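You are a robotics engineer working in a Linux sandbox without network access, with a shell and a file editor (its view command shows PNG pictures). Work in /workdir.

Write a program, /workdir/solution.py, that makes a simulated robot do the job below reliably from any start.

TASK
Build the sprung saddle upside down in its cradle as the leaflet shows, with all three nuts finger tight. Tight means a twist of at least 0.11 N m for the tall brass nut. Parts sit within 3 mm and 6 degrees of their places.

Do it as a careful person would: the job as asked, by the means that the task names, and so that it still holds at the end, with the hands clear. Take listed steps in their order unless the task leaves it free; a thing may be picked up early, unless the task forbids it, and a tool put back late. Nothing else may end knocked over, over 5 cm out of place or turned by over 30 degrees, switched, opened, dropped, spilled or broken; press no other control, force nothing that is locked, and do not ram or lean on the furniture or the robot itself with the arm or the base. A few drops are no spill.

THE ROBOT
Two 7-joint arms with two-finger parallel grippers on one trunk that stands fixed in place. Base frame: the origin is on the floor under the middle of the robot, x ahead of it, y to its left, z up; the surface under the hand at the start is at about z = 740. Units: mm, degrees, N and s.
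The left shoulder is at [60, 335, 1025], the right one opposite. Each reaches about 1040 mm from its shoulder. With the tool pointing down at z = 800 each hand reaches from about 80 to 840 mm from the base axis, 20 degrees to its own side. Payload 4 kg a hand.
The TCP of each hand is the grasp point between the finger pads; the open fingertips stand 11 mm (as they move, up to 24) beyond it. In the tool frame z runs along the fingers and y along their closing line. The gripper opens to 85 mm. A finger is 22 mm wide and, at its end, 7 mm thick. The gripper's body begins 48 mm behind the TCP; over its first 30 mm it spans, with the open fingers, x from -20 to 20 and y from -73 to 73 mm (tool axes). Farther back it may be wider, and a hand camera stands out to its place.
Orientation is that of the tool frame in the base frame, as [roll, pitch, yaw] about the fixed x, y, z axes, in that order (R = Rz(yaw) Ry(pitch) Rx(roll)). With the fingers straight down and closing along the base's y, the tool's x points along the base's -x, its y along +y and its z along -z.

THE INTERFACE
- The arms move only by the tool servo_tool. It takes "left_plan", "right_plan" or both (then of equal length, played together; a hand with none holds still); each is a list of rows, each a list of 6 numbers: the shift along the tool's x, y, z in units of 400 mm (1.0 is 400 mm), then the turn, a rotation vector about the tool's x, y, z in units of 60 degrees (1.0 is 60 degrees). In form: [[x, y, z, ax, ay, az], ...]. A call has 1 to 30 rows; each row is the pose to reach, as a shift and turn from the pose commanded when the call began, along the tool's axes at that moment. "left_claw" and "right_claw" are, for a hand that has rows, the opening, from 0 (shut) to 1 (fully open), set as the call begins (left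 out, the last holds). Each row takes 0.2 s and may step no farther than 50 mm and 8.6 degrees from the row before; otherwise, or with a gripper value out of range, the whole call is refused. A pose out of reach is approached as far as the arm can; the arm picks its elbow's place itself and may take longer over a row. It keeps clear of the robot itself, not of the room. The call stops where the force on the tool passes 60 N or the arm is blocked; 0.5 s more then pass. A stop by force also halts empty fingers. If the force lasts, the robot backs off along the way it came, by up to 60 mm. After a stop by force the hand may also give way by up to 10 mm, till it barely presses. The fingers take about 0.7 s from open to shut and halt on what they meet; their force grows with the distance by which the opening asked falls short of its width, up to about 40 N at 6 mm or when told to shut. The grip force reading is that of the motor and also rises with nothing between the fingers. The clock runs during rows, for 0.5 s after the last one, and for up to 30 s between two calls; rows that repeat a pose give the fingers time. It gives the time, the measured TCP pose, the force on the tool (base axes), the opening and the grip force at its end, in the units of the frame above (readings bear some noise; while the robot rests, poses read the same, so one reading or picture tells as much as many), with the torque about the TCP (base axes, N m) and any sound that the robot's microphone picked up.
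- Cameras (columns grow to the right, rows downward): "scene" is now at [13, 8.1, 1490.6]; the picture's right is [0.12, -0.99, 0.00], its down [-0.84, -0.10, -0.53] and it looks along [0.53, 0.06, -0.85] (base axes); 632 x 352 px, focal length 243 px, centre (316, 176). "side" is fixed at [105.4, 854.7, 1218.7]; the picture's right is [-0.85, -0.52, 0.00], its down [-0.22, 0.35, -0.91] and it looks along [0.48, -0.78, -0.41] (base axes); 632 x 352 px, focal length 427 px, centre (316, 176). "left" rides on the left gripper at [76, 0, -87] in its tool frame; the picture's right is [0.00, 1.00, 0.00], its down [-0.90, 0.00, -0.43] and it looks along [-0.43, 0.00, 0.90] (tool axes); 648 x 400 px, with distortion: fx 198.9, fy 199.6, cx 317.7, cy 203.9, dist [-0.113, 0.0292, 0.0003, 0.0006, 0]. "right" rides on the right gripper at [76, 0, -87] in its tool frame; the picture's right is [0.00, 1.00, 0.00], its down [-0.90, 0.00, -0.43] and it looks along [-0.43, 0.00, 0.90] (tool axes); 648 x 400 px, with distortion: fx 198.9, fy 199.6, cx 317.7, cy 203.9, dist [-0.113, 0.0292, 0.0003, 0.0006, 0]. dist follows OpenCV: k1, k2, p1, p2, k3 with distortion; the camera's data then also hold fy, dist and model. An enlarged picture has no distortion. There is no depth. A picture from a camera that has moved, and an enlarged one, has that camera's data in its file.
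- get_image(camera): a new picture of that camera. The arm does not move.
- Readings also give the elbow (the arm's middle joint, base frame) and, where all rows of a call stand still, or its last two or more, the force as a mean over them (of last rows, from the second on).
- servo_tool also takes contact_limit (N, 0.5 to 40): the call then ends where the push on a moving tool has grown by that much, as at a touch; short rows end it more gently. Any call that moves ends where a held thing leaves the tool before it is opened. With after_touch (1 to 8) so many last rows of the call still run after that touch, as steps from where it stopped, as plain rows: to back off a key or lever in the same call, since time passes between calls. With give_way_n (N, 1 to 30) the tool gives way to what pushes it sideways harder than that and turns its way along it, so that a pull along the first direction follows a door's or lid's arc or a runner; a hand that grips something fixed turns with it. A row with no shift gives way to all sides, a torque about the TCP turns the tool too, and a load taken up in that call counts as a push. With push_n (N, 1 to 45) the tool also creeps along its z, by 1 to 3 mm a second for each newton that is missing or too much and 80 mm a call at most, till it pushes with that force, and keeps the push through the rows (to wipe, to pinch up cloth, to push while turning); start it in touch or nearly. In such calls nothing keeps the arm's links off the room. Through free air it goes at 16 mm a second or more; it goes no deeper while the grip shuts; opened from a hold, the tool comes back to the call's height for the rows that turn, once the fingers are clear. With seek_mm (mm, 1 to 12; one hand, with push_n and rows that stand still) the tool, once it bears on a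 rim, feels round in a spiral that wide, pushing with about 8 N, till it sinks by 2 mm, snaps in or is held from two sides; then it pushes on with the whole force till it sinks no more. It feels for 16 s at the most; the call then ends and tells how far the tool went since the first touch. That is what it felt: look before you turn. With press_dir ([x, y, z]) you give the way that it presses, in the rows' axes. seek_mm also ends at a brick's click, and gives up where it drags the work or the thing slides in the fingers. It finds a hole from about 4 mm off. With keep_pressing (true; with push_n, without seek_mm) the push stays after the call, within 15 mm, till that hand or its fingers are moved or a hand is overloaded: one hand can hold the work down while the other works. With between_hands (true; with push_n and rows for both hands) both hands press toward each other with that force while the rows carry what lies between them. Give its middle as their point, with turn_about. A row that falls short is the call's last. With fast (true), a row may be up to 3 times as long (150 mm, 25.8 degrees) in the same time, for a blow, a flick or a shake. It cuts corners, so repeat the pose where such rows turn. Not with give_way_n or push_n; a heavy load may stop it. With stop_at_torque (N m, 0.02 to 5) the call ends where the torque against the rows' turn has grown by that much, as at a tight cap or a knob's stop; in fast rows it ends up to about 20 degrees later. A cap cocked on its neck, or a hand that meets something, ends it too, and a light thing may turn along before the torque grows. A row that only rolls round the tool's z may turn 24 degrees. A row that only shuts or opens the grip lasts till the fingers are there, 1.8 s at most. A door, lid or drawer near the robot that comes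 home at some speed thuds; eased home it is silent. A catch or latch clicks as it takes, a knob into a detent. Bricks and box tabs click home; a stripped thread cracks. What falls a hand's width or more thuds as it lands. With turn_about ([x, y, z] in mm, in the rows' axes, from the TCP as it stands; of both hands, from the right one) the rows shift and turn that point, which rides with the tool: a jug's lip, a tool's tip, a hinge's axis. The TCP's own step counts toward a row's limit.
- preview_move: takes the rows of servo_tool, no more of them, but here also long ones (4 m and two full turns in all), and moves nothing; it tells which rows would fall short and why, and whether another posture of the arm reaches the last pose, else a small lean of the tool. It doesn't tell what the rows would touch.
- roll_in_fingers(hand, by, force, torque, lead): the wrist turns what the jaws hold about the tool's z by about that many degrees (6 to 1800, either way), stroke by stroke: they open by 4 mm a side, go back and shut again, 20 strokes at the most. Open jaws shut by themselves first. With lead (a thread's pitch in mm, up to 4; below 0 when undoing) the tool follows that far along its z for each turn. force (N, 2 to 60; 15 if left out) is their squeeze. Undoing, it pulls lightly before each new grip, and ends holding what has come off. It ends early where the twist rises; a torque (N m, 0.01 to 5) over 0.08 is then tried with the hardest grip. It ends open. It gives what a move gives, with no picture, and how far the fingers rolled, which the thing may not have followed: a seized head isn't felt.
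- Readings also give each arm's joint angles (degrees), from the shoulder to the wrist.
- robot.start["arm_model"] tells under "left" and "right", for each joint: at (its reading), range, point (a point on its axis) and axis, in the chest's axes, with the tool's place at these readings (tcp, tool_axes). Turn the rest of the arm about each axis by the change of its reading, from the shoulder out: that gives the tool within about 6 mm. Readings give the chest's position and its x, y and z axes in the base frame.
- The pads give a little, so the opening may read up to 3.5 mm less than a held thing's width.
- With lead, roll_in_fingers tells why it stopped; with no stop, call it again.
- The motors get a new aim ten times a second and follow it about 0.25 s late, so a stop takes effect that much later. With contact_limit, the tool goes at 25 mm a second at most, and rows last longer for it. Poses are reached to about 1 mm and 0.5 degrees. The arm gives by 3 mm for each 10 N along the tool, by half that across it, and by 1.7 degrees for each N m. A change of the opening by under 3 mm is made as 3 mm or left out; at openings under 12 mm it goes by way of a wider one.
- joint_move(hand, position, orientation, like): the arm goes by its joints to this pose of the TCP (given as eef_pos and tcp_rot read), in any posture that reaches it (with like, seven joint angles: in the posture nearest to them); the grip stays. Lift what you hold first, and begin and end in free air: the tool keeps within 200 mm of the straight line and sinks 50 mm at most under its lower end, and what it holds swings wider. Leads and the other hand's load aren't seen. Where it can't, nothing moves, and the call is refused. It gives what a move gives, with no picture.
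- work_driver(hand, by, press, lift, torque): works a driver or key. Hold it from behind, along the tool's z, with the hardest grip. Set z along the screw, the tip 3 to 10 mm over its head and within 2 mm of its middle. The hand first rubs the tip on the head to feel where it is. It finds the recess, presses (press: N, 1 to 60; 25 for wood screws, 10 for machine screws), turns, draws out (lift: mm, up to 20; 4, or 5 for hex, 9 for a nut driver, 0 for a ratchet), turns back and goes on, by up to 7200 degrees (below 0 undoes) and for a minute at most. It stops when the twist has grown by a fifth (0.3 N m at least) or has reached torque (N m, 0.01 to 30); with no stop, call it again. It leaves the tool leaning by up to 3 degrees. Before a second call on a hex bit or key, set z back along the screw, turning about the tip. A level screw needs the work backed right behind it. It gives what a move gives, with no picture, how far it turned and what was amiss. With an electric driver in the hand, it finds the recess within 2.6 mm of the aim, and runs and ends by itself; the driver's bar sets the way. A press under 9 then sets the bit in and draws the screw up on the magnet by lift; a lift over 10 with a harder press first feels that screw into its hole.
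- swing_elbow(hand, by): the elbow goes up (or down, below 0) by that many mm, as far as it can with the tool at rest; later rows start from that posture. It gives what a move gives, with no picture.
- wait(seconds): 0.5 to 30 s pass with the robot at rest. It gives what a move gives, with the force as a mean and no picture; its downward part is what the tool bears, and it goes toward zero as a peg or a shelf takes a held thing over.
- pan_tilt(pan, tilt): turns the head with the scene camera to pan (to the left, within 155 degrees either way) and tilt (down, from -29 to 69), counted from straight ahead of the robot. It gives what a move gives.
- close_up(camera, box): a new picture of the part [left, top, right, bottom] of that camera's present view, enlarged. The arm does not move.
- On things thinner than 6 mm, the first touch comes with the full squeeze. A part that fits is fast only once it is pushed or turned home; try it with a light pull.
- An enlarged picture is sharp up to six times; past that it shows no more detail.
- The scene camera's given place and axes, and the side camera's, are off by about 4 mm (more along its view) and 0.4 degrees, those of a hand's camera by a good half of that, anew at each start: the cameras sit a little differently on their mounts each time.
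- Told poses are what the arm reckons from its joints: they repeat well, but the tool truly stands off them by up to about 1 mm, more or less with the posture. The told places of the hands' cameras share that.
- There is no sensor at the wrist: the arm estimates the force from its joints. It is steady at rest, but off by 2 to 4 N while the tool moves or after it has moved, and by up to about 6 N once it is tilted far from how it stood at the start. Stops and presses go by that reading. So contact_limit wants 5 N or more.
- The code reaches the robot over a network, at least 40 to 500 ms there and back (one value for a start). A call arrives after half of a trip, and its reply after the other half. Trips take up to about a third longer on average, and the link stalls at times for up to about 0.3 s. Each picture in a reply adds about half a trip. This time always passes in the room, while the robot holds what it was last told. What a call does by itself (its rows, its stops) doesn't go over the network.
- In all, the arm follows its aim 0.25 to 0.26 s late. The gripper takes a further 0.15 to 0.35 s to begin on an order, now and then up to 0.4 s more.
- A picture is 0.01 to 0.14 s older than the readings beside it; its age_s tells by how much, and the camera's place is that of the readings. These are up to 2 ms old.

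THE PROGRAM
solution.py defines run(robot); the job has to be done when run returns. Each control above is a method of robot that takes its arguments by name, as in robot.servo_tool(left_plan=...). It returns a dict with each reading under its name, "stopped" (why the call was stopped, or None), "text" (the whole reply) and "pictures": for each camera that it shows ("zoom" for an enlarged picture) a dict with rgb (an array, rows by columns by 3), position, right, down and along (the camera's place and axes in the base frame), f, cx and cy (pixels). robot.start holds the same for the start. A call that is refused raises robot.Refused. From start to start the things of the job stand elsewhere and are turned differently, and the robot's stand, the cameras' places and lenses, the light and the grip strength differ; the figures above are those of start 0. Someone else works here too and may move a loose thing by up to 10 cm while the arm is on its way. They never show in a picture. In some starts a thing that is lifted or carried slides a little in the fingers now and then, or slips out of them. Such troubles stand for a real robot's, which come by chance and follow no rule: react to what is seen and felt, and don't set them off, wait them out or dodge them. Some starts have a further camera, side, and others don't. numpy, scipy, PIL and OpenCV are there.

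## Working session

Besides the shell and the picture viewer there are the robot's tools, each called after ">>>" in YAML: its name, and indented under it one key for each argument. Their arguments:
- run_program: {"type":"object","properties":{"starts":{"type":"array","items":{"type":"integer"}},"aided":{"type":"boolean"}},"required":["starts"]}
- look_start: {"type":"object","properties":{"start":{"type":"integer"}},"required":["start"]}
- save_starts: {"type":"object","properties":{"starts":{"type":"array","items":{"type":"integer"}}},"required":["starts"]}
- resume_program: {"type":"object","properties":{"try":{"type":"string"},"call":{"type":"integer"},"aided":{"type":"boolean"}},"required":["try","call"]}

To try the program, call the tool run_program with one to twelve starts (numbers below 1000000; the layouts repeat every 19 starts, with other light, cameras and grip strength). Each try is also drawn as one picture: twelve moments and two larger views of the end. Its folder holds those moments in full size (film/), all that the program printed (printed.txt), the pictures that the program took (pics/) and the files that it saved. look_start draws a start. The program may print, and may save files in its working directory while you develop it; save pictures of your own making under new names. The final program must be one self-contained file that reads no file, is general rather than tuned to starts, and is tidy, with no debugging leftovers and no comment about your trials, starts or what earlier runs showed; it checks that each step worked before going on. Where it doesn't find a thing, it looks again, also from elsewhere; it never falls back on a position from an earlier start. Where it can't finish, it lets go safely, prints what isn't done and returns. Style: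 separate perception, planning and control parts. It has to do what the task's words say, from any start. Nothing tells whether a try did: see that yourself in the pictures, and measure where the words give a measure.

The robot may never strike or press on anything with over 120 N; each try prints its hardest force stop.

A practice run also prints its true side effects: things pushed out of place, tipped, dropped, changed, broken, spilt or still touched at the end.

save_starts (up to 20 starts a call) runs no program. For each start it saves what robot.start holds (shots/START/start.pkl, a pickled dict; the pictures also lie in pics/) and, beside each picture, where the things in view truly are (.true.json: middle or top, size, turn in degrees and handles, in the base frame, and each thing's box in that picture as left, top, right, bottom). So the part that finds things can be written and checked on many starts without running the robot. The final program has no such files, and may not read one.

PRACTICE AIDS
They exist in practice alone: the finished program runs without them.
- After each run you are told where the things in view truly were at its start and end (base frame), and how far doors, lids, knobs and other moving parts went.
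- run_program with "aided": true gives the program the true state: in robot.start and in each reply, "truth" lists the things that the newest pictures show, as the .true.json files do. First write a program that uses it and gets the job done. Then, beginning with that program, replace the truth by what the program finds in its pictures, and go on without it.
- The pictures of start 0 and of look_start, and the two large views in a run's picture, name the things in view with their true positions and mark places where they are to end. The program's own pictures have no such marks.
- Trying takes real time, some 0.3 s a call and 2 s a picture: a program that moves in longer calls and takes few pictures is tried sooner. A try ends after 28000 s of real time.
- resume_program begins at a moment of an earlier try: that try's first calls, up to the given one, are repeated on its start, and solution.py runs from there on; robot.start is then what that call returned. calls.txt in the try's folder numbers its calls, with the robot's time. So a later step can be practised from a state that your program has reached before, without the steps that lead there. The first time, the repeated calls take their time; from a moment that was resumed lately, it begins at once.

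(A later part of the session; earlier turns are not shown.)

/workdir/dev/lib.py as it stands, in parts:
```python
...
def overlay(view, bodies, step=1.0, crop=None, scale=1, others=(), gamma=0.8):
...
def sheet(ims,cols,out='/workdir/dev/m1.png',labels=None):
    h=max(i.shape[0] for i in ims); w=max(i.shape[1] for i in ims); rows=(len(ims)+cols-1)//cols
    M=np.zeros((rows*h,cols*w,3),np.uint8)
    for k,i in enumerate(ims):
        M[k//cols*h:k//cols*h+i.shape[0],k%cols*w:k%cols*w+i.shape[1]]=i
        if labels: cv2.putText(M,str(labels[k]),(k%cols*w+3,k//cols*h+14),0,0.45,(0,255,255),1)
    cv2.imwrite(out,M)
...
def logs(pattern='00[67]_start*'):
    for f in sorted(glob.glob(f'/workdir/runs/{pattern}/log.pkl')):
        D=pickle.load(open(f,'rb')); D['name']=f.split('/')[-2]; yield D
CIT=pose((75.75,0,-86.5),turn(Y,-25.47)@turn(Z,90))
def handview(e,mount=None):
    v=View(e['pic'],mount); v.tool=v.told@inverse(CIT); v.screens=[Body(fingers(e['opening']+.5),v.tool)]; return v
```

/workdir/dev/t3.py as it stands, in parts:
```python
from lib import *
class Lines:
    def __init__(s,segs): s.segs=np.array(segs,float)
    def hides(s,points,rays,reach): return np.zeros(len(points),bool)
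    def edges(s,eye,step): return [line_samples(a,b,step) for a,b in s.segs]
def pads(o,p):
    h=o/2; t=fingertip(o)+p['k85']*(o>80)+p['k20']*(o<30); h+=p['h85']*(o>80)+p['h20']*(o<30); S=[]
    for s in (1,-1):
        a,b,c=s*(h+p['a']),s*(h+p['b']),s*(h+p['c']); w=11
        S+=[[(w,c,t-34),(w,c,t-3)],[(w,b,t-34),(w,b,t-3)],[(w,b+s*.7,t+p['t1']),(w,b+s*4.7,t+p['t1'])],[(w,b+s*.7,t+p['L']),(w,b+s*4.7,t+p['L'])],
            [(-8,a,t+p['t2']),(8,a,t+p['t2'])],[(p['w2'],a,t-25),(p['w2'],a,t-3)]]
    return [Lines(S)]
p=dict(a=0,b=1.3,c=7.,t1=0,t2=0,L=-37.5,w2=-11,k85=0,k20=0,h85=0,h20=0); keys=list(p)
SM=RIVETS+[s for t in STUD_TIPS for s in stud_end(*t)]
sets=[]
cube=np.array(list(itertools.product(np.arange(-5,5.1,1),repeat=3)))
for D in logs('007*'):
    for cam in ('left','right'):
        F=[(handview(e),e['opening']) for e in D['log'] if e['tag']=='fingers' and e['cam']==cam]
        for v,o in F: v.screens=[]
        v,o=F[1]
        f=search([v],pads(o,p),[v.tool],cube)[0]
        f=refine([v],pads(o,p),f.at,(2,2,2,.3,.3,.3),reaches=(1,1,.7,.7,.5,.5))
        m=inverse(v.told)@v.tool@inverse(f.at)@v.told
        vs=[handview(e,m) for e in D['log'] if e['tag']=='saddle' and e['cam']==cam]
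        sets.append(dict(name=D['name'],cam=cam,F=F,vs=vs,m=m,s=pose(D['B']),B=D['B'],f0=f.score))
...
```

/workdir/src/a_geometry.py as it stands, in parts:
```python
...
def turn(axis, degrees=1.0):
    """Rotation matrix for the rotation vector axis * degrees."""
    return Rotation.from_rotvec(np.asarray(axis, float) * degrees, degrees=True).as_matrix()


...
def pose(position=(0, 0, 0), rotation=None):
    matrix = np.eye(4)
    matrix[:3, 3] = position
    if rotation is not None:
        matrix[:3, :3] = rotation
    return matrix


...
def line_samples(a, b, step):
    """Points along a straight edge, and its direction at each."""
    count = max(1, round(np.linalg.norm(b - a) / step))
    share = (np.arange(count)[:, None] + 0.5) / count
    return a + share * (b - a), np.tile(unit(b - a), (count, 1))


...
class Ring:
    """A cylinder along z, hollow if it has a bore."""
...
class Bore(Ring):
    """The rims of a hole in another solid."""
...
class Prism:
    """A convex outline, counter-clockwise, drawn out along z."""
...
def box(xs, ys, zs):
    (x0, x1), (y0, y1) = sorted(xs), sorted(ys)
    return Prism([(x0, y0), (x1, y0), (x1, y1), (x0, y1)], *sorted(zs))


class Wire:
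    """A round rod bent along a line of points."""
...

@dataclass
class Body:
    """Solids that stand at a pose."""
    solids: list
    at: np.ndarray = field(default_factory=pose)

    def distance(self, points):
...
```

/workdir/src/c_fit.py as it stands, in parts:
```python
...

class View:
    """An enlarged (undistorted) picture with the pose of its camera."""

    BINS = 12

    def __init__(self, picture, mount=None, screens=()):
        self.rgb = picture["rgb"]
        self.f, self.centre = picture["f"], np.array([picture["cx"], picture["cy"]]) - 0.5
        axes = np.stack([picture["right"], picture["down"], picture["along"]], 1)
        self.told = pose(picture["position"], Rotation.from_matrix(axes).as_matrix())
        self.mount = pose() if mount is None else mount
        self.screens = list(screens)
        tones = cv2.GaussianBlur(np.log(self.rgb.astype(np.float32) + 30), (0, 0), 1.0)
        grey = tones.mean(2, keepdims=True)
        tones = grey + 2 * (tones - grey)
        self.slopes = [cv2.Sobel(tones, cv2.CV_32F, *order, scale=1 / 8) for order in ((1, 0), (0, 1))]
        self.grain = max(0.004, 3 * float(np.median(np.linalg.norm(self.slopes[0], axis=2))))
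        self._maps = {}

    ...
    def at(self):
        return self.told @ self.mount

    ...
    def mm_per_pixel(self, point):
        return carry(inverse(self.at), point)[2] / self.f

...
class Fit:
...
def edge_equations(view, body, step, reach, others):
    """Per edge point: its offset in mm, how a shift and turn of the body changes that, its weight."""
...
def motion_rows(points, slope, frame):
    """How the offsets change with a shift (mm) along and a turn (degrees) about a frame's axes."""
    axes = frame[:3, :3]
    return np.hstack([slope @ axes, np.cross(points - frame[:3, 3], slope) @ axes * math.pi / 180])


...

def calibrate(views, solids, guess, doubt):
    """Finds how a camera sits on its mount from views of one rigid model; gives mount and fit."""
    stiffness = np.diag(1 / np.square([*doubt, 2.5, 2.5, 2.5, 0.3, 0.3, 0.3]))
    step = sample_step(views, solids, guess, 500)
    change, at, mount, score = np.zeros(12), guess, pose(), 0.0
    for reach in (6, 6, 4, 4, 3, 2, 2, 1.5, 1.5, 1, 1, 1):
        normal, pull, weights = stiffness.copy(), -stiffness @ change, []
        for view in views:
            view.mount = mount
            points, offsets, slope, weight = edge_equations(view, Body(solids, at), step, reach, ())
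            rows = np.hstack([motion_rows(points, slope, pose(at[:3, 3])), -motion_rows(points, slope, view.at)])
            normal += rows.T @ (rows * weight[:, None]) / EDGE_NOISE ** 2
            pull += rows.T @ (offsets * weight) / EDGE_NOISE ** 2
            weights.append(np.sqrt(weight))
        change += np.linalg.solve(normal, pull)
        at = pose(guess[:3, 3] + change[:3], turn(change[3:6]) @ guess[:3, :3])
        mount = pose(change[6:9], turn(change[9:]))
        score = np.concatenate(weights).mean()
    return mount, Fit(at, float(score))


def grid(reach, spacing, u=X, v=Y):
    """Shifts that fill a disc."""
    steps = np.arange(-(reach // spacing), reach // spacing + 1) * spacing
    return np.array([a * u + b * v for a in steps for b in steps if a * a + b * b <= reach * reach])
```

View /workdir/dev/m1.png

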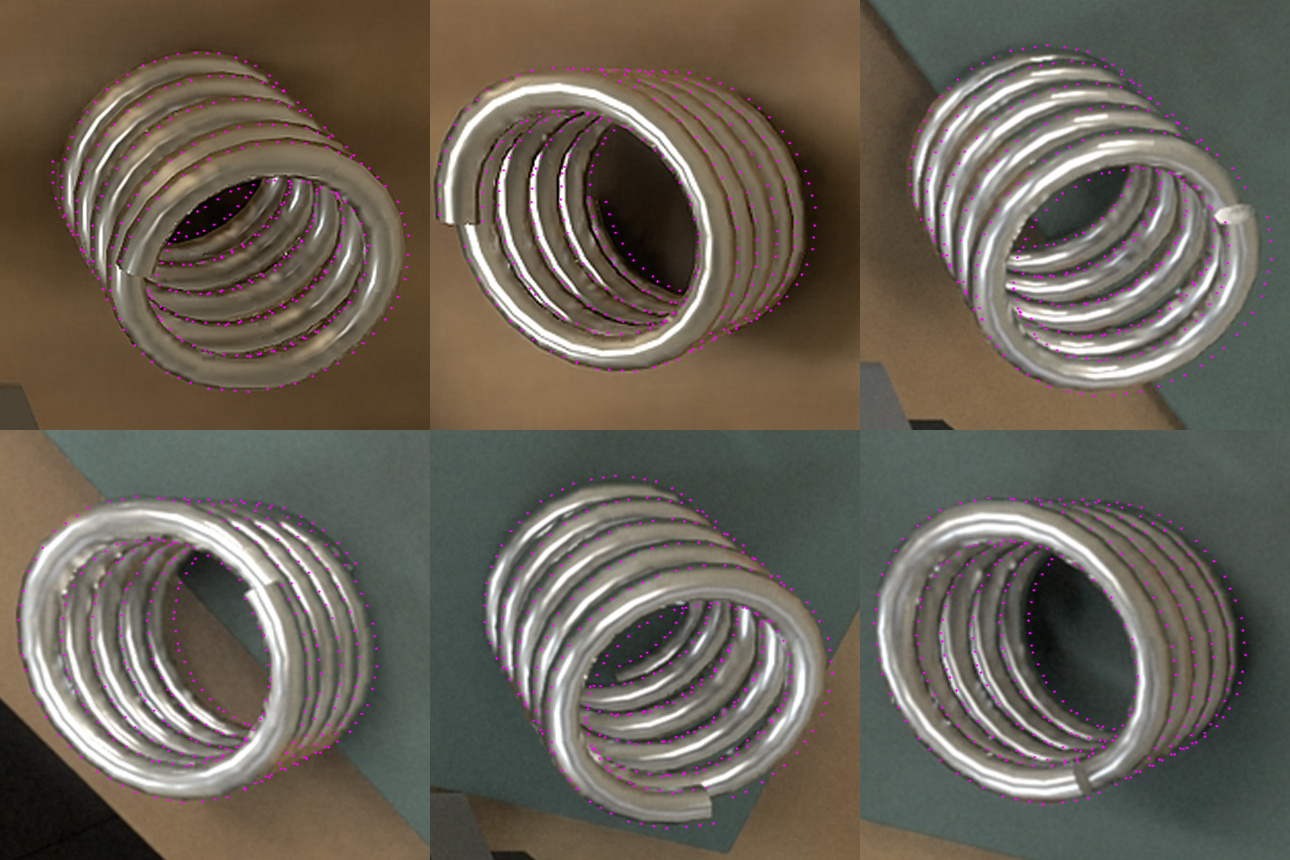

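```bash
cd /workdir; python3 - <<'E'
s=open('src/a_geometry.py').read()
s=s.replace('''    return Rotation.from_rotvec(np.asarray(axis, float) * degrees, degrees=True).as_matrix()
''','''    return cv2.Rodrigues(np.radians(np.asarray(axis, float) * degrees))[0]
''')
s=s.replace('''@dataclass
class Body:
    """Solids that stand at a pose."""
    solids: list
    at: np.ndarray = field(default_factory=pose)
''','''class Lines:
    """Bare straight edges."""

    def __init__(self, lines):
        self.lines = np.array(lines, float)

    def hides(self, points, rays, reach):
        return np.zeros(len(points), bool)

    def edges(self, eye, step):
        return [line_samples(a, b, step) for a, b in self.lines]


def edge_points(solids, step):
    return np.vstack([edge[0] for solid in solids for edge in solid.edges(np.zeros(3), step)])


@dataclass
class Body:
    """Solids that stand at a pose; the gripper keeps at least the margin away from them."""
    solids: list
    at: np.ndarray = field(default_factory=pose)
    margin: float = 2.0
''')
open('src/a_geometry.py','w').write(s)
E
cat > src/b_models.py <<'E'
# ======================================================================================
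# Models: the parts, the job board and the gripper
# ======================================================================================

HOLE = 9.6


@dataclass(frozen=True, eq=False)
class Kind:
    """A kind of part, modelled about its own z axis as it sits in the finished saddle."""
    name: str
    solids: list
    width: float            # between the finger pads
    low: float
    high: float
    grip: tuple             # the point that goes between the pads
    bites: tuple            # how far the fingertips may reach past that point, best first
    period: float = 0.0     # it looks the same after this turn about z; 0 if it is round
    two_ended: bool = False
    hull: list = None       # simpler solids that enclose it

    @property
    def length(self):
        return self.high - self.low


def hexagon(across):
    return [across / math.sqrt(3) * turn(Z, a)[:2, 0] for a in range(30, 390, 60)]


def coil():
    turns = np.linspace(-2.5, 2.5, 91)
    rise = np.sign(turns) * np.interp(np.abs(turns), (0, 1, 1.5, 2, 2.5), (0, 10, 15.2, 18.8, 20.2))
    return Wire([turn(Z, 360 * t) @ X * -18.25 + Z * z for t, z in zip(turns, rise)], 4.9)


def rail(side):
    bends = [(-165, 5.9, -27.8), (-150, 12, -27.4), (-118, 21.5, 3.4), (-50, 21.5, 3.4), (-20, 41, 2.5)]
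    return Wire([(x, side * y, z) for x, y, z in bends], 6.8)


SEAT = Kind("spring seat", [Ring(46, HOLE, -4, 0), Ring(29.6, HOLE, 0, 4)], 46, -4, 4, (0, 0, -2), (3, 0.8))
CAP = Kind("spring cap", [Ring(46, HOLE, 0.5, 3.5), Ring(29.6, HOLE, -3.5, 0.5)], 46, -3.5, 3.5, (0, 0, 2), (7, 3.5))
BUFFER = Kind("buffer", [Ring(23, HOLE, -18, 18)], 23, -18, 18, (0, 0, 5), (9, 5), two_ended=True)
BUSH = Kind("nose bush", [Ring(22, HOLE, -11, 11)], 22, -11, 11, (0, 0, 2), (8, 4), two_ended=True)
SPRING = Kind("coil spring", [coil()], 42, -23, 23, (0, 0, 5), (12, 6), 360, True, [Ring(42, 32, -23, 23)])
NUT = Kind("nut", [Prism(hexagon(14), -5.5, 5.5), Bore(8.4, -5.5, 5.5)], 14, -5.5, 5.5, (0, 0, 0), (3.5, 2), 60, True)
FRAME = Kind("rail frame", [Ring(23, HOLE, 0, 3.4, (0, -55)), Ring(23, HOLE, 0, 3.4, (0, 55)),
                            Ring(23, HOLE, -31, -27.6, (-176, 0)), rail(1), rail(-1)],
             50, -31, 7, (-78, 0, 3.4), (10, 6), 360)
BRACKET = Kind("reflector bracket", [Ring(22.8, HOLE, 0, 3, (-55, 0)), Ring(22.8, HOLE, 0, 3, (55, 0)),
                                     box((-46.8, 46.8), (-11.5, 3.9), (0, 3)),
                                     box((-25.8, 25.8), (-6.5, -1.6), (3, 34)),
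                                     box((-23.3, 23.3), (-11.8, -6.5), (7.3, 32.4))],
               10, 0, 34, (0, -6.7, 22), (10,), 360)

# The job board's frame has its origin in the middle of its top; the saddle's nose points along y.
TABLE_HEIGHT, BOARD_THICKNESS = 740.0, 9.0
TABLE = box((-200, 600), (-720, 720), (-60, -BOARD_THICKNESS))
WALLS = [box((-600, 800), (side * 740, side * 900), (-60, 900)) for side in (1, -1)]
SLAB = box((-150, 150), (-410, 410), (-BOARD_THICKNESS, 0))
RESTS = [(SEAT, pose((30, -210, 16))), (SEAT, pose((100, -210, 16))),
         (CAP, pose((30, -285, 15.5))), (CAP, pose((100, -285, 15.5))),
         (FRAME, pose((63, 245, 44))), (BRACKET, pose((-20, 385, 12)))]
PEDESTALS = [Ring(20, 0, 0, height, (x, y)) for x, y, height in (
    (30, -210, 12), (100, -210, 12), (30, -285, 12), (100, -285, 12),
    (63, 190, 44), (63, 300, 44), (-113, 245, 13), (-75, 385, 12), (35, 385, 12))]
CRADLE = [box(xs, ys, (0, 32)) for xs, ys in (
    ((0, 60), (-144, -132)), ((-86, -74), (-95, -61)), ((134, 146), (-95, -61)),
    ((-8, 4), (77, 101)), ((56, 68), (77, 101)), ((15, 45), (131, 143)))]
DECK = 39.0


def mirrored(half):
    return [(30 + x, y) for x, y in half] + [(30 - x, y) for x, y in reversed(half)]


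SHELL = [Prism(mirrored([(38, -130), (75, -119), (98, -101), (102.5, -78), (99, -60), (44, 8)]), 0, DECK),
         Prism(mirrored([(44, 8), (27, 58)]), 0, DECK),
         Prism(mirrored([(27, 58), (22, 112), (12, 130)]), 0, DECK)]
RIVETS = [Ring(5.5, 0, DECK + 0.9, DECK + 1, at) for at in (
    (-11.8, -117.5), (36.4, -119.1), (84.1, -113.7), (120.3, -86.5), (105.2, -42.5), (74.1, -5.5), (53.9, 38.0),
    (44.9, 85.4), (23.5, 119.2), (14.0, 72.8), (2.1, 26.0), (-22.3, -15.1), (-52.1, -53.1), (-55.8, -98.2))]
STUD_TIPS = np.array([(-25, -78, 108.7), (85, -78, 108.7), (30, 98, 74.8)])
STUDS = [Ring(8, 0, DECK, z, (x, y)) for x, y, z in STUD_TIPS]


def stud_end(x=0.0, y=0.0, z=0.0):
    """The bright, threaded end of a stud."""
    return [Ring(6, 0, z - 0.05, z, (x, y)), Ring(7.9, 0, z - 12, z - 2, (x, y))]


LANDMARKS = RIVETS + [solid for tip in STUD_TIPS for solid in stud_end(*tip)]
LEAFLET_LEAN = 27.0
LEAFLET = box((0, 4), (-210, 210), (0, 297))


@dataclass(frozen=True, eq=False)
class Step:
    """One part of the leaflet: the studs that it goes on, and its place on the saddle."""
    kind: Kind
    studs: tuple
    height: float
    yaw: float = 0.0

    @property
    def place(self):
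        x, y, _ = STUD_TIPS[list(self.studs[:2])].mean(0)
        return pose((x, y, DECK + self.height), turn(Z, self.yaw))

    def __str__(self):
        where = ("on the near rear stud", "on the far rear stud", "on the nose stud")
        return f"{self.kind.name} {where[self.studs[0]] if len(self.studs) == 1 else 'on its studs'}"


STEPS = [*(Step(kind, (stud,), height) for kind, height in ((SEAT, 4), (BUFFER, 26), (SPRING, 27), (CAP, 49.5))
           for stud in (1, 0)),
         Step(BUSH, (2,), 11), Step(FRAME, (0, 1, 2), 53, -90), Step(BRACKET, (0, 1), 56.5),
         Step(NUT, (1,), 65), Step(NUT, (0,), 65), Step(NUT, (2,), 31)]

# The gripper, in the tool frame.
PALM = -48.0
FULL_OPENING = 85.0
HOUSING = [Ring(76, 0, -140, -80), Ring(95, 0, -330, -140), box((-15, 15), (-73, 73), (-105, -80)),
           box((40, 99), (-19, 19), (-125, -77)), box((-55, -28), (-20, 20), (-124, -78)),
           box((0, 85), (-48, 48), (-205, -150))]


def fingertip(opening):
    """How far the fingertips stand beyond the TCP; each finger swings on a link."""
    return math.sqrt(57.5 ** 2 - (opening / 2 - 5.7) ** 2) - 33


def fingers(opening):
    half, tip = opening / 2, fingertip(opening)
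    widest = max(65, half + 31)
    solids = [box((-20, 20), (-widest, widest), (-80, PALM))]
    for side in (1, -1):
        for depth, inner, outer, back, front in (
                (11, half, half + 7, tip - 37.5, tip), (8, half + 6, half + 13, tip - 38, tip - 6),
                (14, half + 1, half + 31, tip - 52, tip - 38), (19, half + 1, max(52, half + 31), PALM, tip - 52)):
            solids.append(box((-depth, depth), (side * inner, side * outer), (back, front)))
    return solids


def pad_edges(opening):
    """The edges of the finger pads that the hand's camera sees."""
    half, tip = opening / 2, fingertip(opening)
    lines = [[(11, 1.5, -34), (11, 1.5, -3)], [(11, 6.7, -34), (11, 6.7, -3)],
             [(11, 2.2, -3.1), (11, 6.2, -3.1)], [(11, 2.2, -37.35), (11, 6.2, -37.35)],
             [(-8, 0, 0.2), (8, 0, 0.2)], [(-10.9, 0, -25), (-10.9, 0, -3)]]
    return [Lines((np.array(lines) + (0, half, tip)) * (1, side, 1)) for side in (1, -1)]
E
python3 - <<'E'
s=open('/workdir/src/c_fit.py').read()
a=s.index('class View:'); b=s.index('        tones = cv2.GaussianBlur')
s=s[:a]+'''def told_pose(picture):
    axes = np.stack([picture["right"], picture["down"], picture["along"]], 1)
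    return pose(picture["position"], Rotation.from_matrix(axes).as_matrix())


class View:
    """An undistorted picture from a camera that sits on a mount on its carrier (tool or head)."""

    BINS = 12

    def __init__(self, picture, carrier, mount, screens=()):
        self.rgb = picture["rgb"]
        self.f, self.centre = picture["f"], np.array([picture["cx"], picture["cy"]]) - 0.5
        self.carrier, self.mount, self.screens = carrier, mount, list(screens)
'''+s[b:]
s=s.replace("return self.told @ self.mount","return self.carrier @ self.mount")
a=s.index('def calibrate('); b=s.index('def grid(')
s=s[:a]+'''def calibrate(views, solids, guess, doubt, known, reach):
    """Finds a camera's mount from views of a model at rest and from (view, body) pairs whose
    body stands at a known pose. Gives the mount and the model's fit."""
    stiffness = np.diag(1 / np.square([*doubt, 3, 3, 3, 0.3, 0.3, 0.3]))
    first = views[0].mount
    change, at, mount, score = np.zeros(12), guess, first, 0.0
    for share in (1, 1, 0.8, 0.8, 0.6, 0.6, 0.5, 0.5, 0.4, 0.4):
        normal, pull, weights = stiffness.copy(), -stiffness @ change, []
        for view, body in [*((view, None) for view in views), *known]:
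            view.mount = mount
            scale = view.mm_per_pixel((body.at if body else at)[:3, 3])
            points, offsets, slope, weight = edge_equations(
                view, body or Body(solids, at), max(1.0, 2 * scale), reach * share * scale, ())
            rows = np.hstack([motion_rows(points, slope, pose(at[:3, 3])) * (body is None),
                              -motion_rows(points, slope, view.at)])
            normal += rows.T @ (rows * weight[:, None]) / scale ** 2
            pull += rows.T @ (offsets * weight) / scale ** 2
            weights += [] if body else [np.sqrt(weight)]
        change += np.linalg.solve(normal, pull)
        at = pose(guess[:3, 3] + change[:3], turn(change[3:6]) @ guess[:3, :3])
        mount = first @ pose(change[6:9], turn(change[9:]))
        score = np.concatenate(weights).mean()
    return mount, Fit(at, float(score))


'''+s[b:]
s=s[:s.index('def grid(')]+'''def grid(reach, spacing, axes=(X, Y)):
    """Shifts that fill a line, a disc or a ball, the null shift in the middle."""
    steps = np.arange(-(reach // spacing), reach // spacing + 1) * spacing
    shifts = np.array(list(itertools.product(steps, repeat=len(axes)))) @ np.array(axes)
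    return shifts[np.linalg.norm(shifts, axis=1) <= reach + 1e-6]
'''
open('/workdir/src/c_fit.py','w').write(s)
E
python3 - <<'E'
s=open('/workdir/dev/lib.py').read()
s=s[:s.index('def handview')]+'''def handview(e,mount=None):
    v=View(e['pic'],e['tool'],CIT@(pose() if mount is None else mount),[Body(fingers(e['opening']+.5),e['tool'])]); return v
def headview(e,mount=None): return View(e['pic'],told_pose(e['pic']),pose() if mount is None else mount)
'''
open('/workdir/dev/lib.py','w').write(s)
E
cd dev; cat > t1.py <<'E'
from lib import *
D=next(logs('007_start19'))
v=headview([e for e in D['log'] if e['tag']=='head'][0]); ims=[]
for D in logs('00[67]_start[23][1348]'):
    v=headview([e for e in D['log'] if e['tag']=='board'][0]); B=D['B']
    ims.append(overlay(v,[Body([SLAB],pose(B))],step=8))
sheet(ims,2)
E
python3 t1.py
```

```text
(no output)
```

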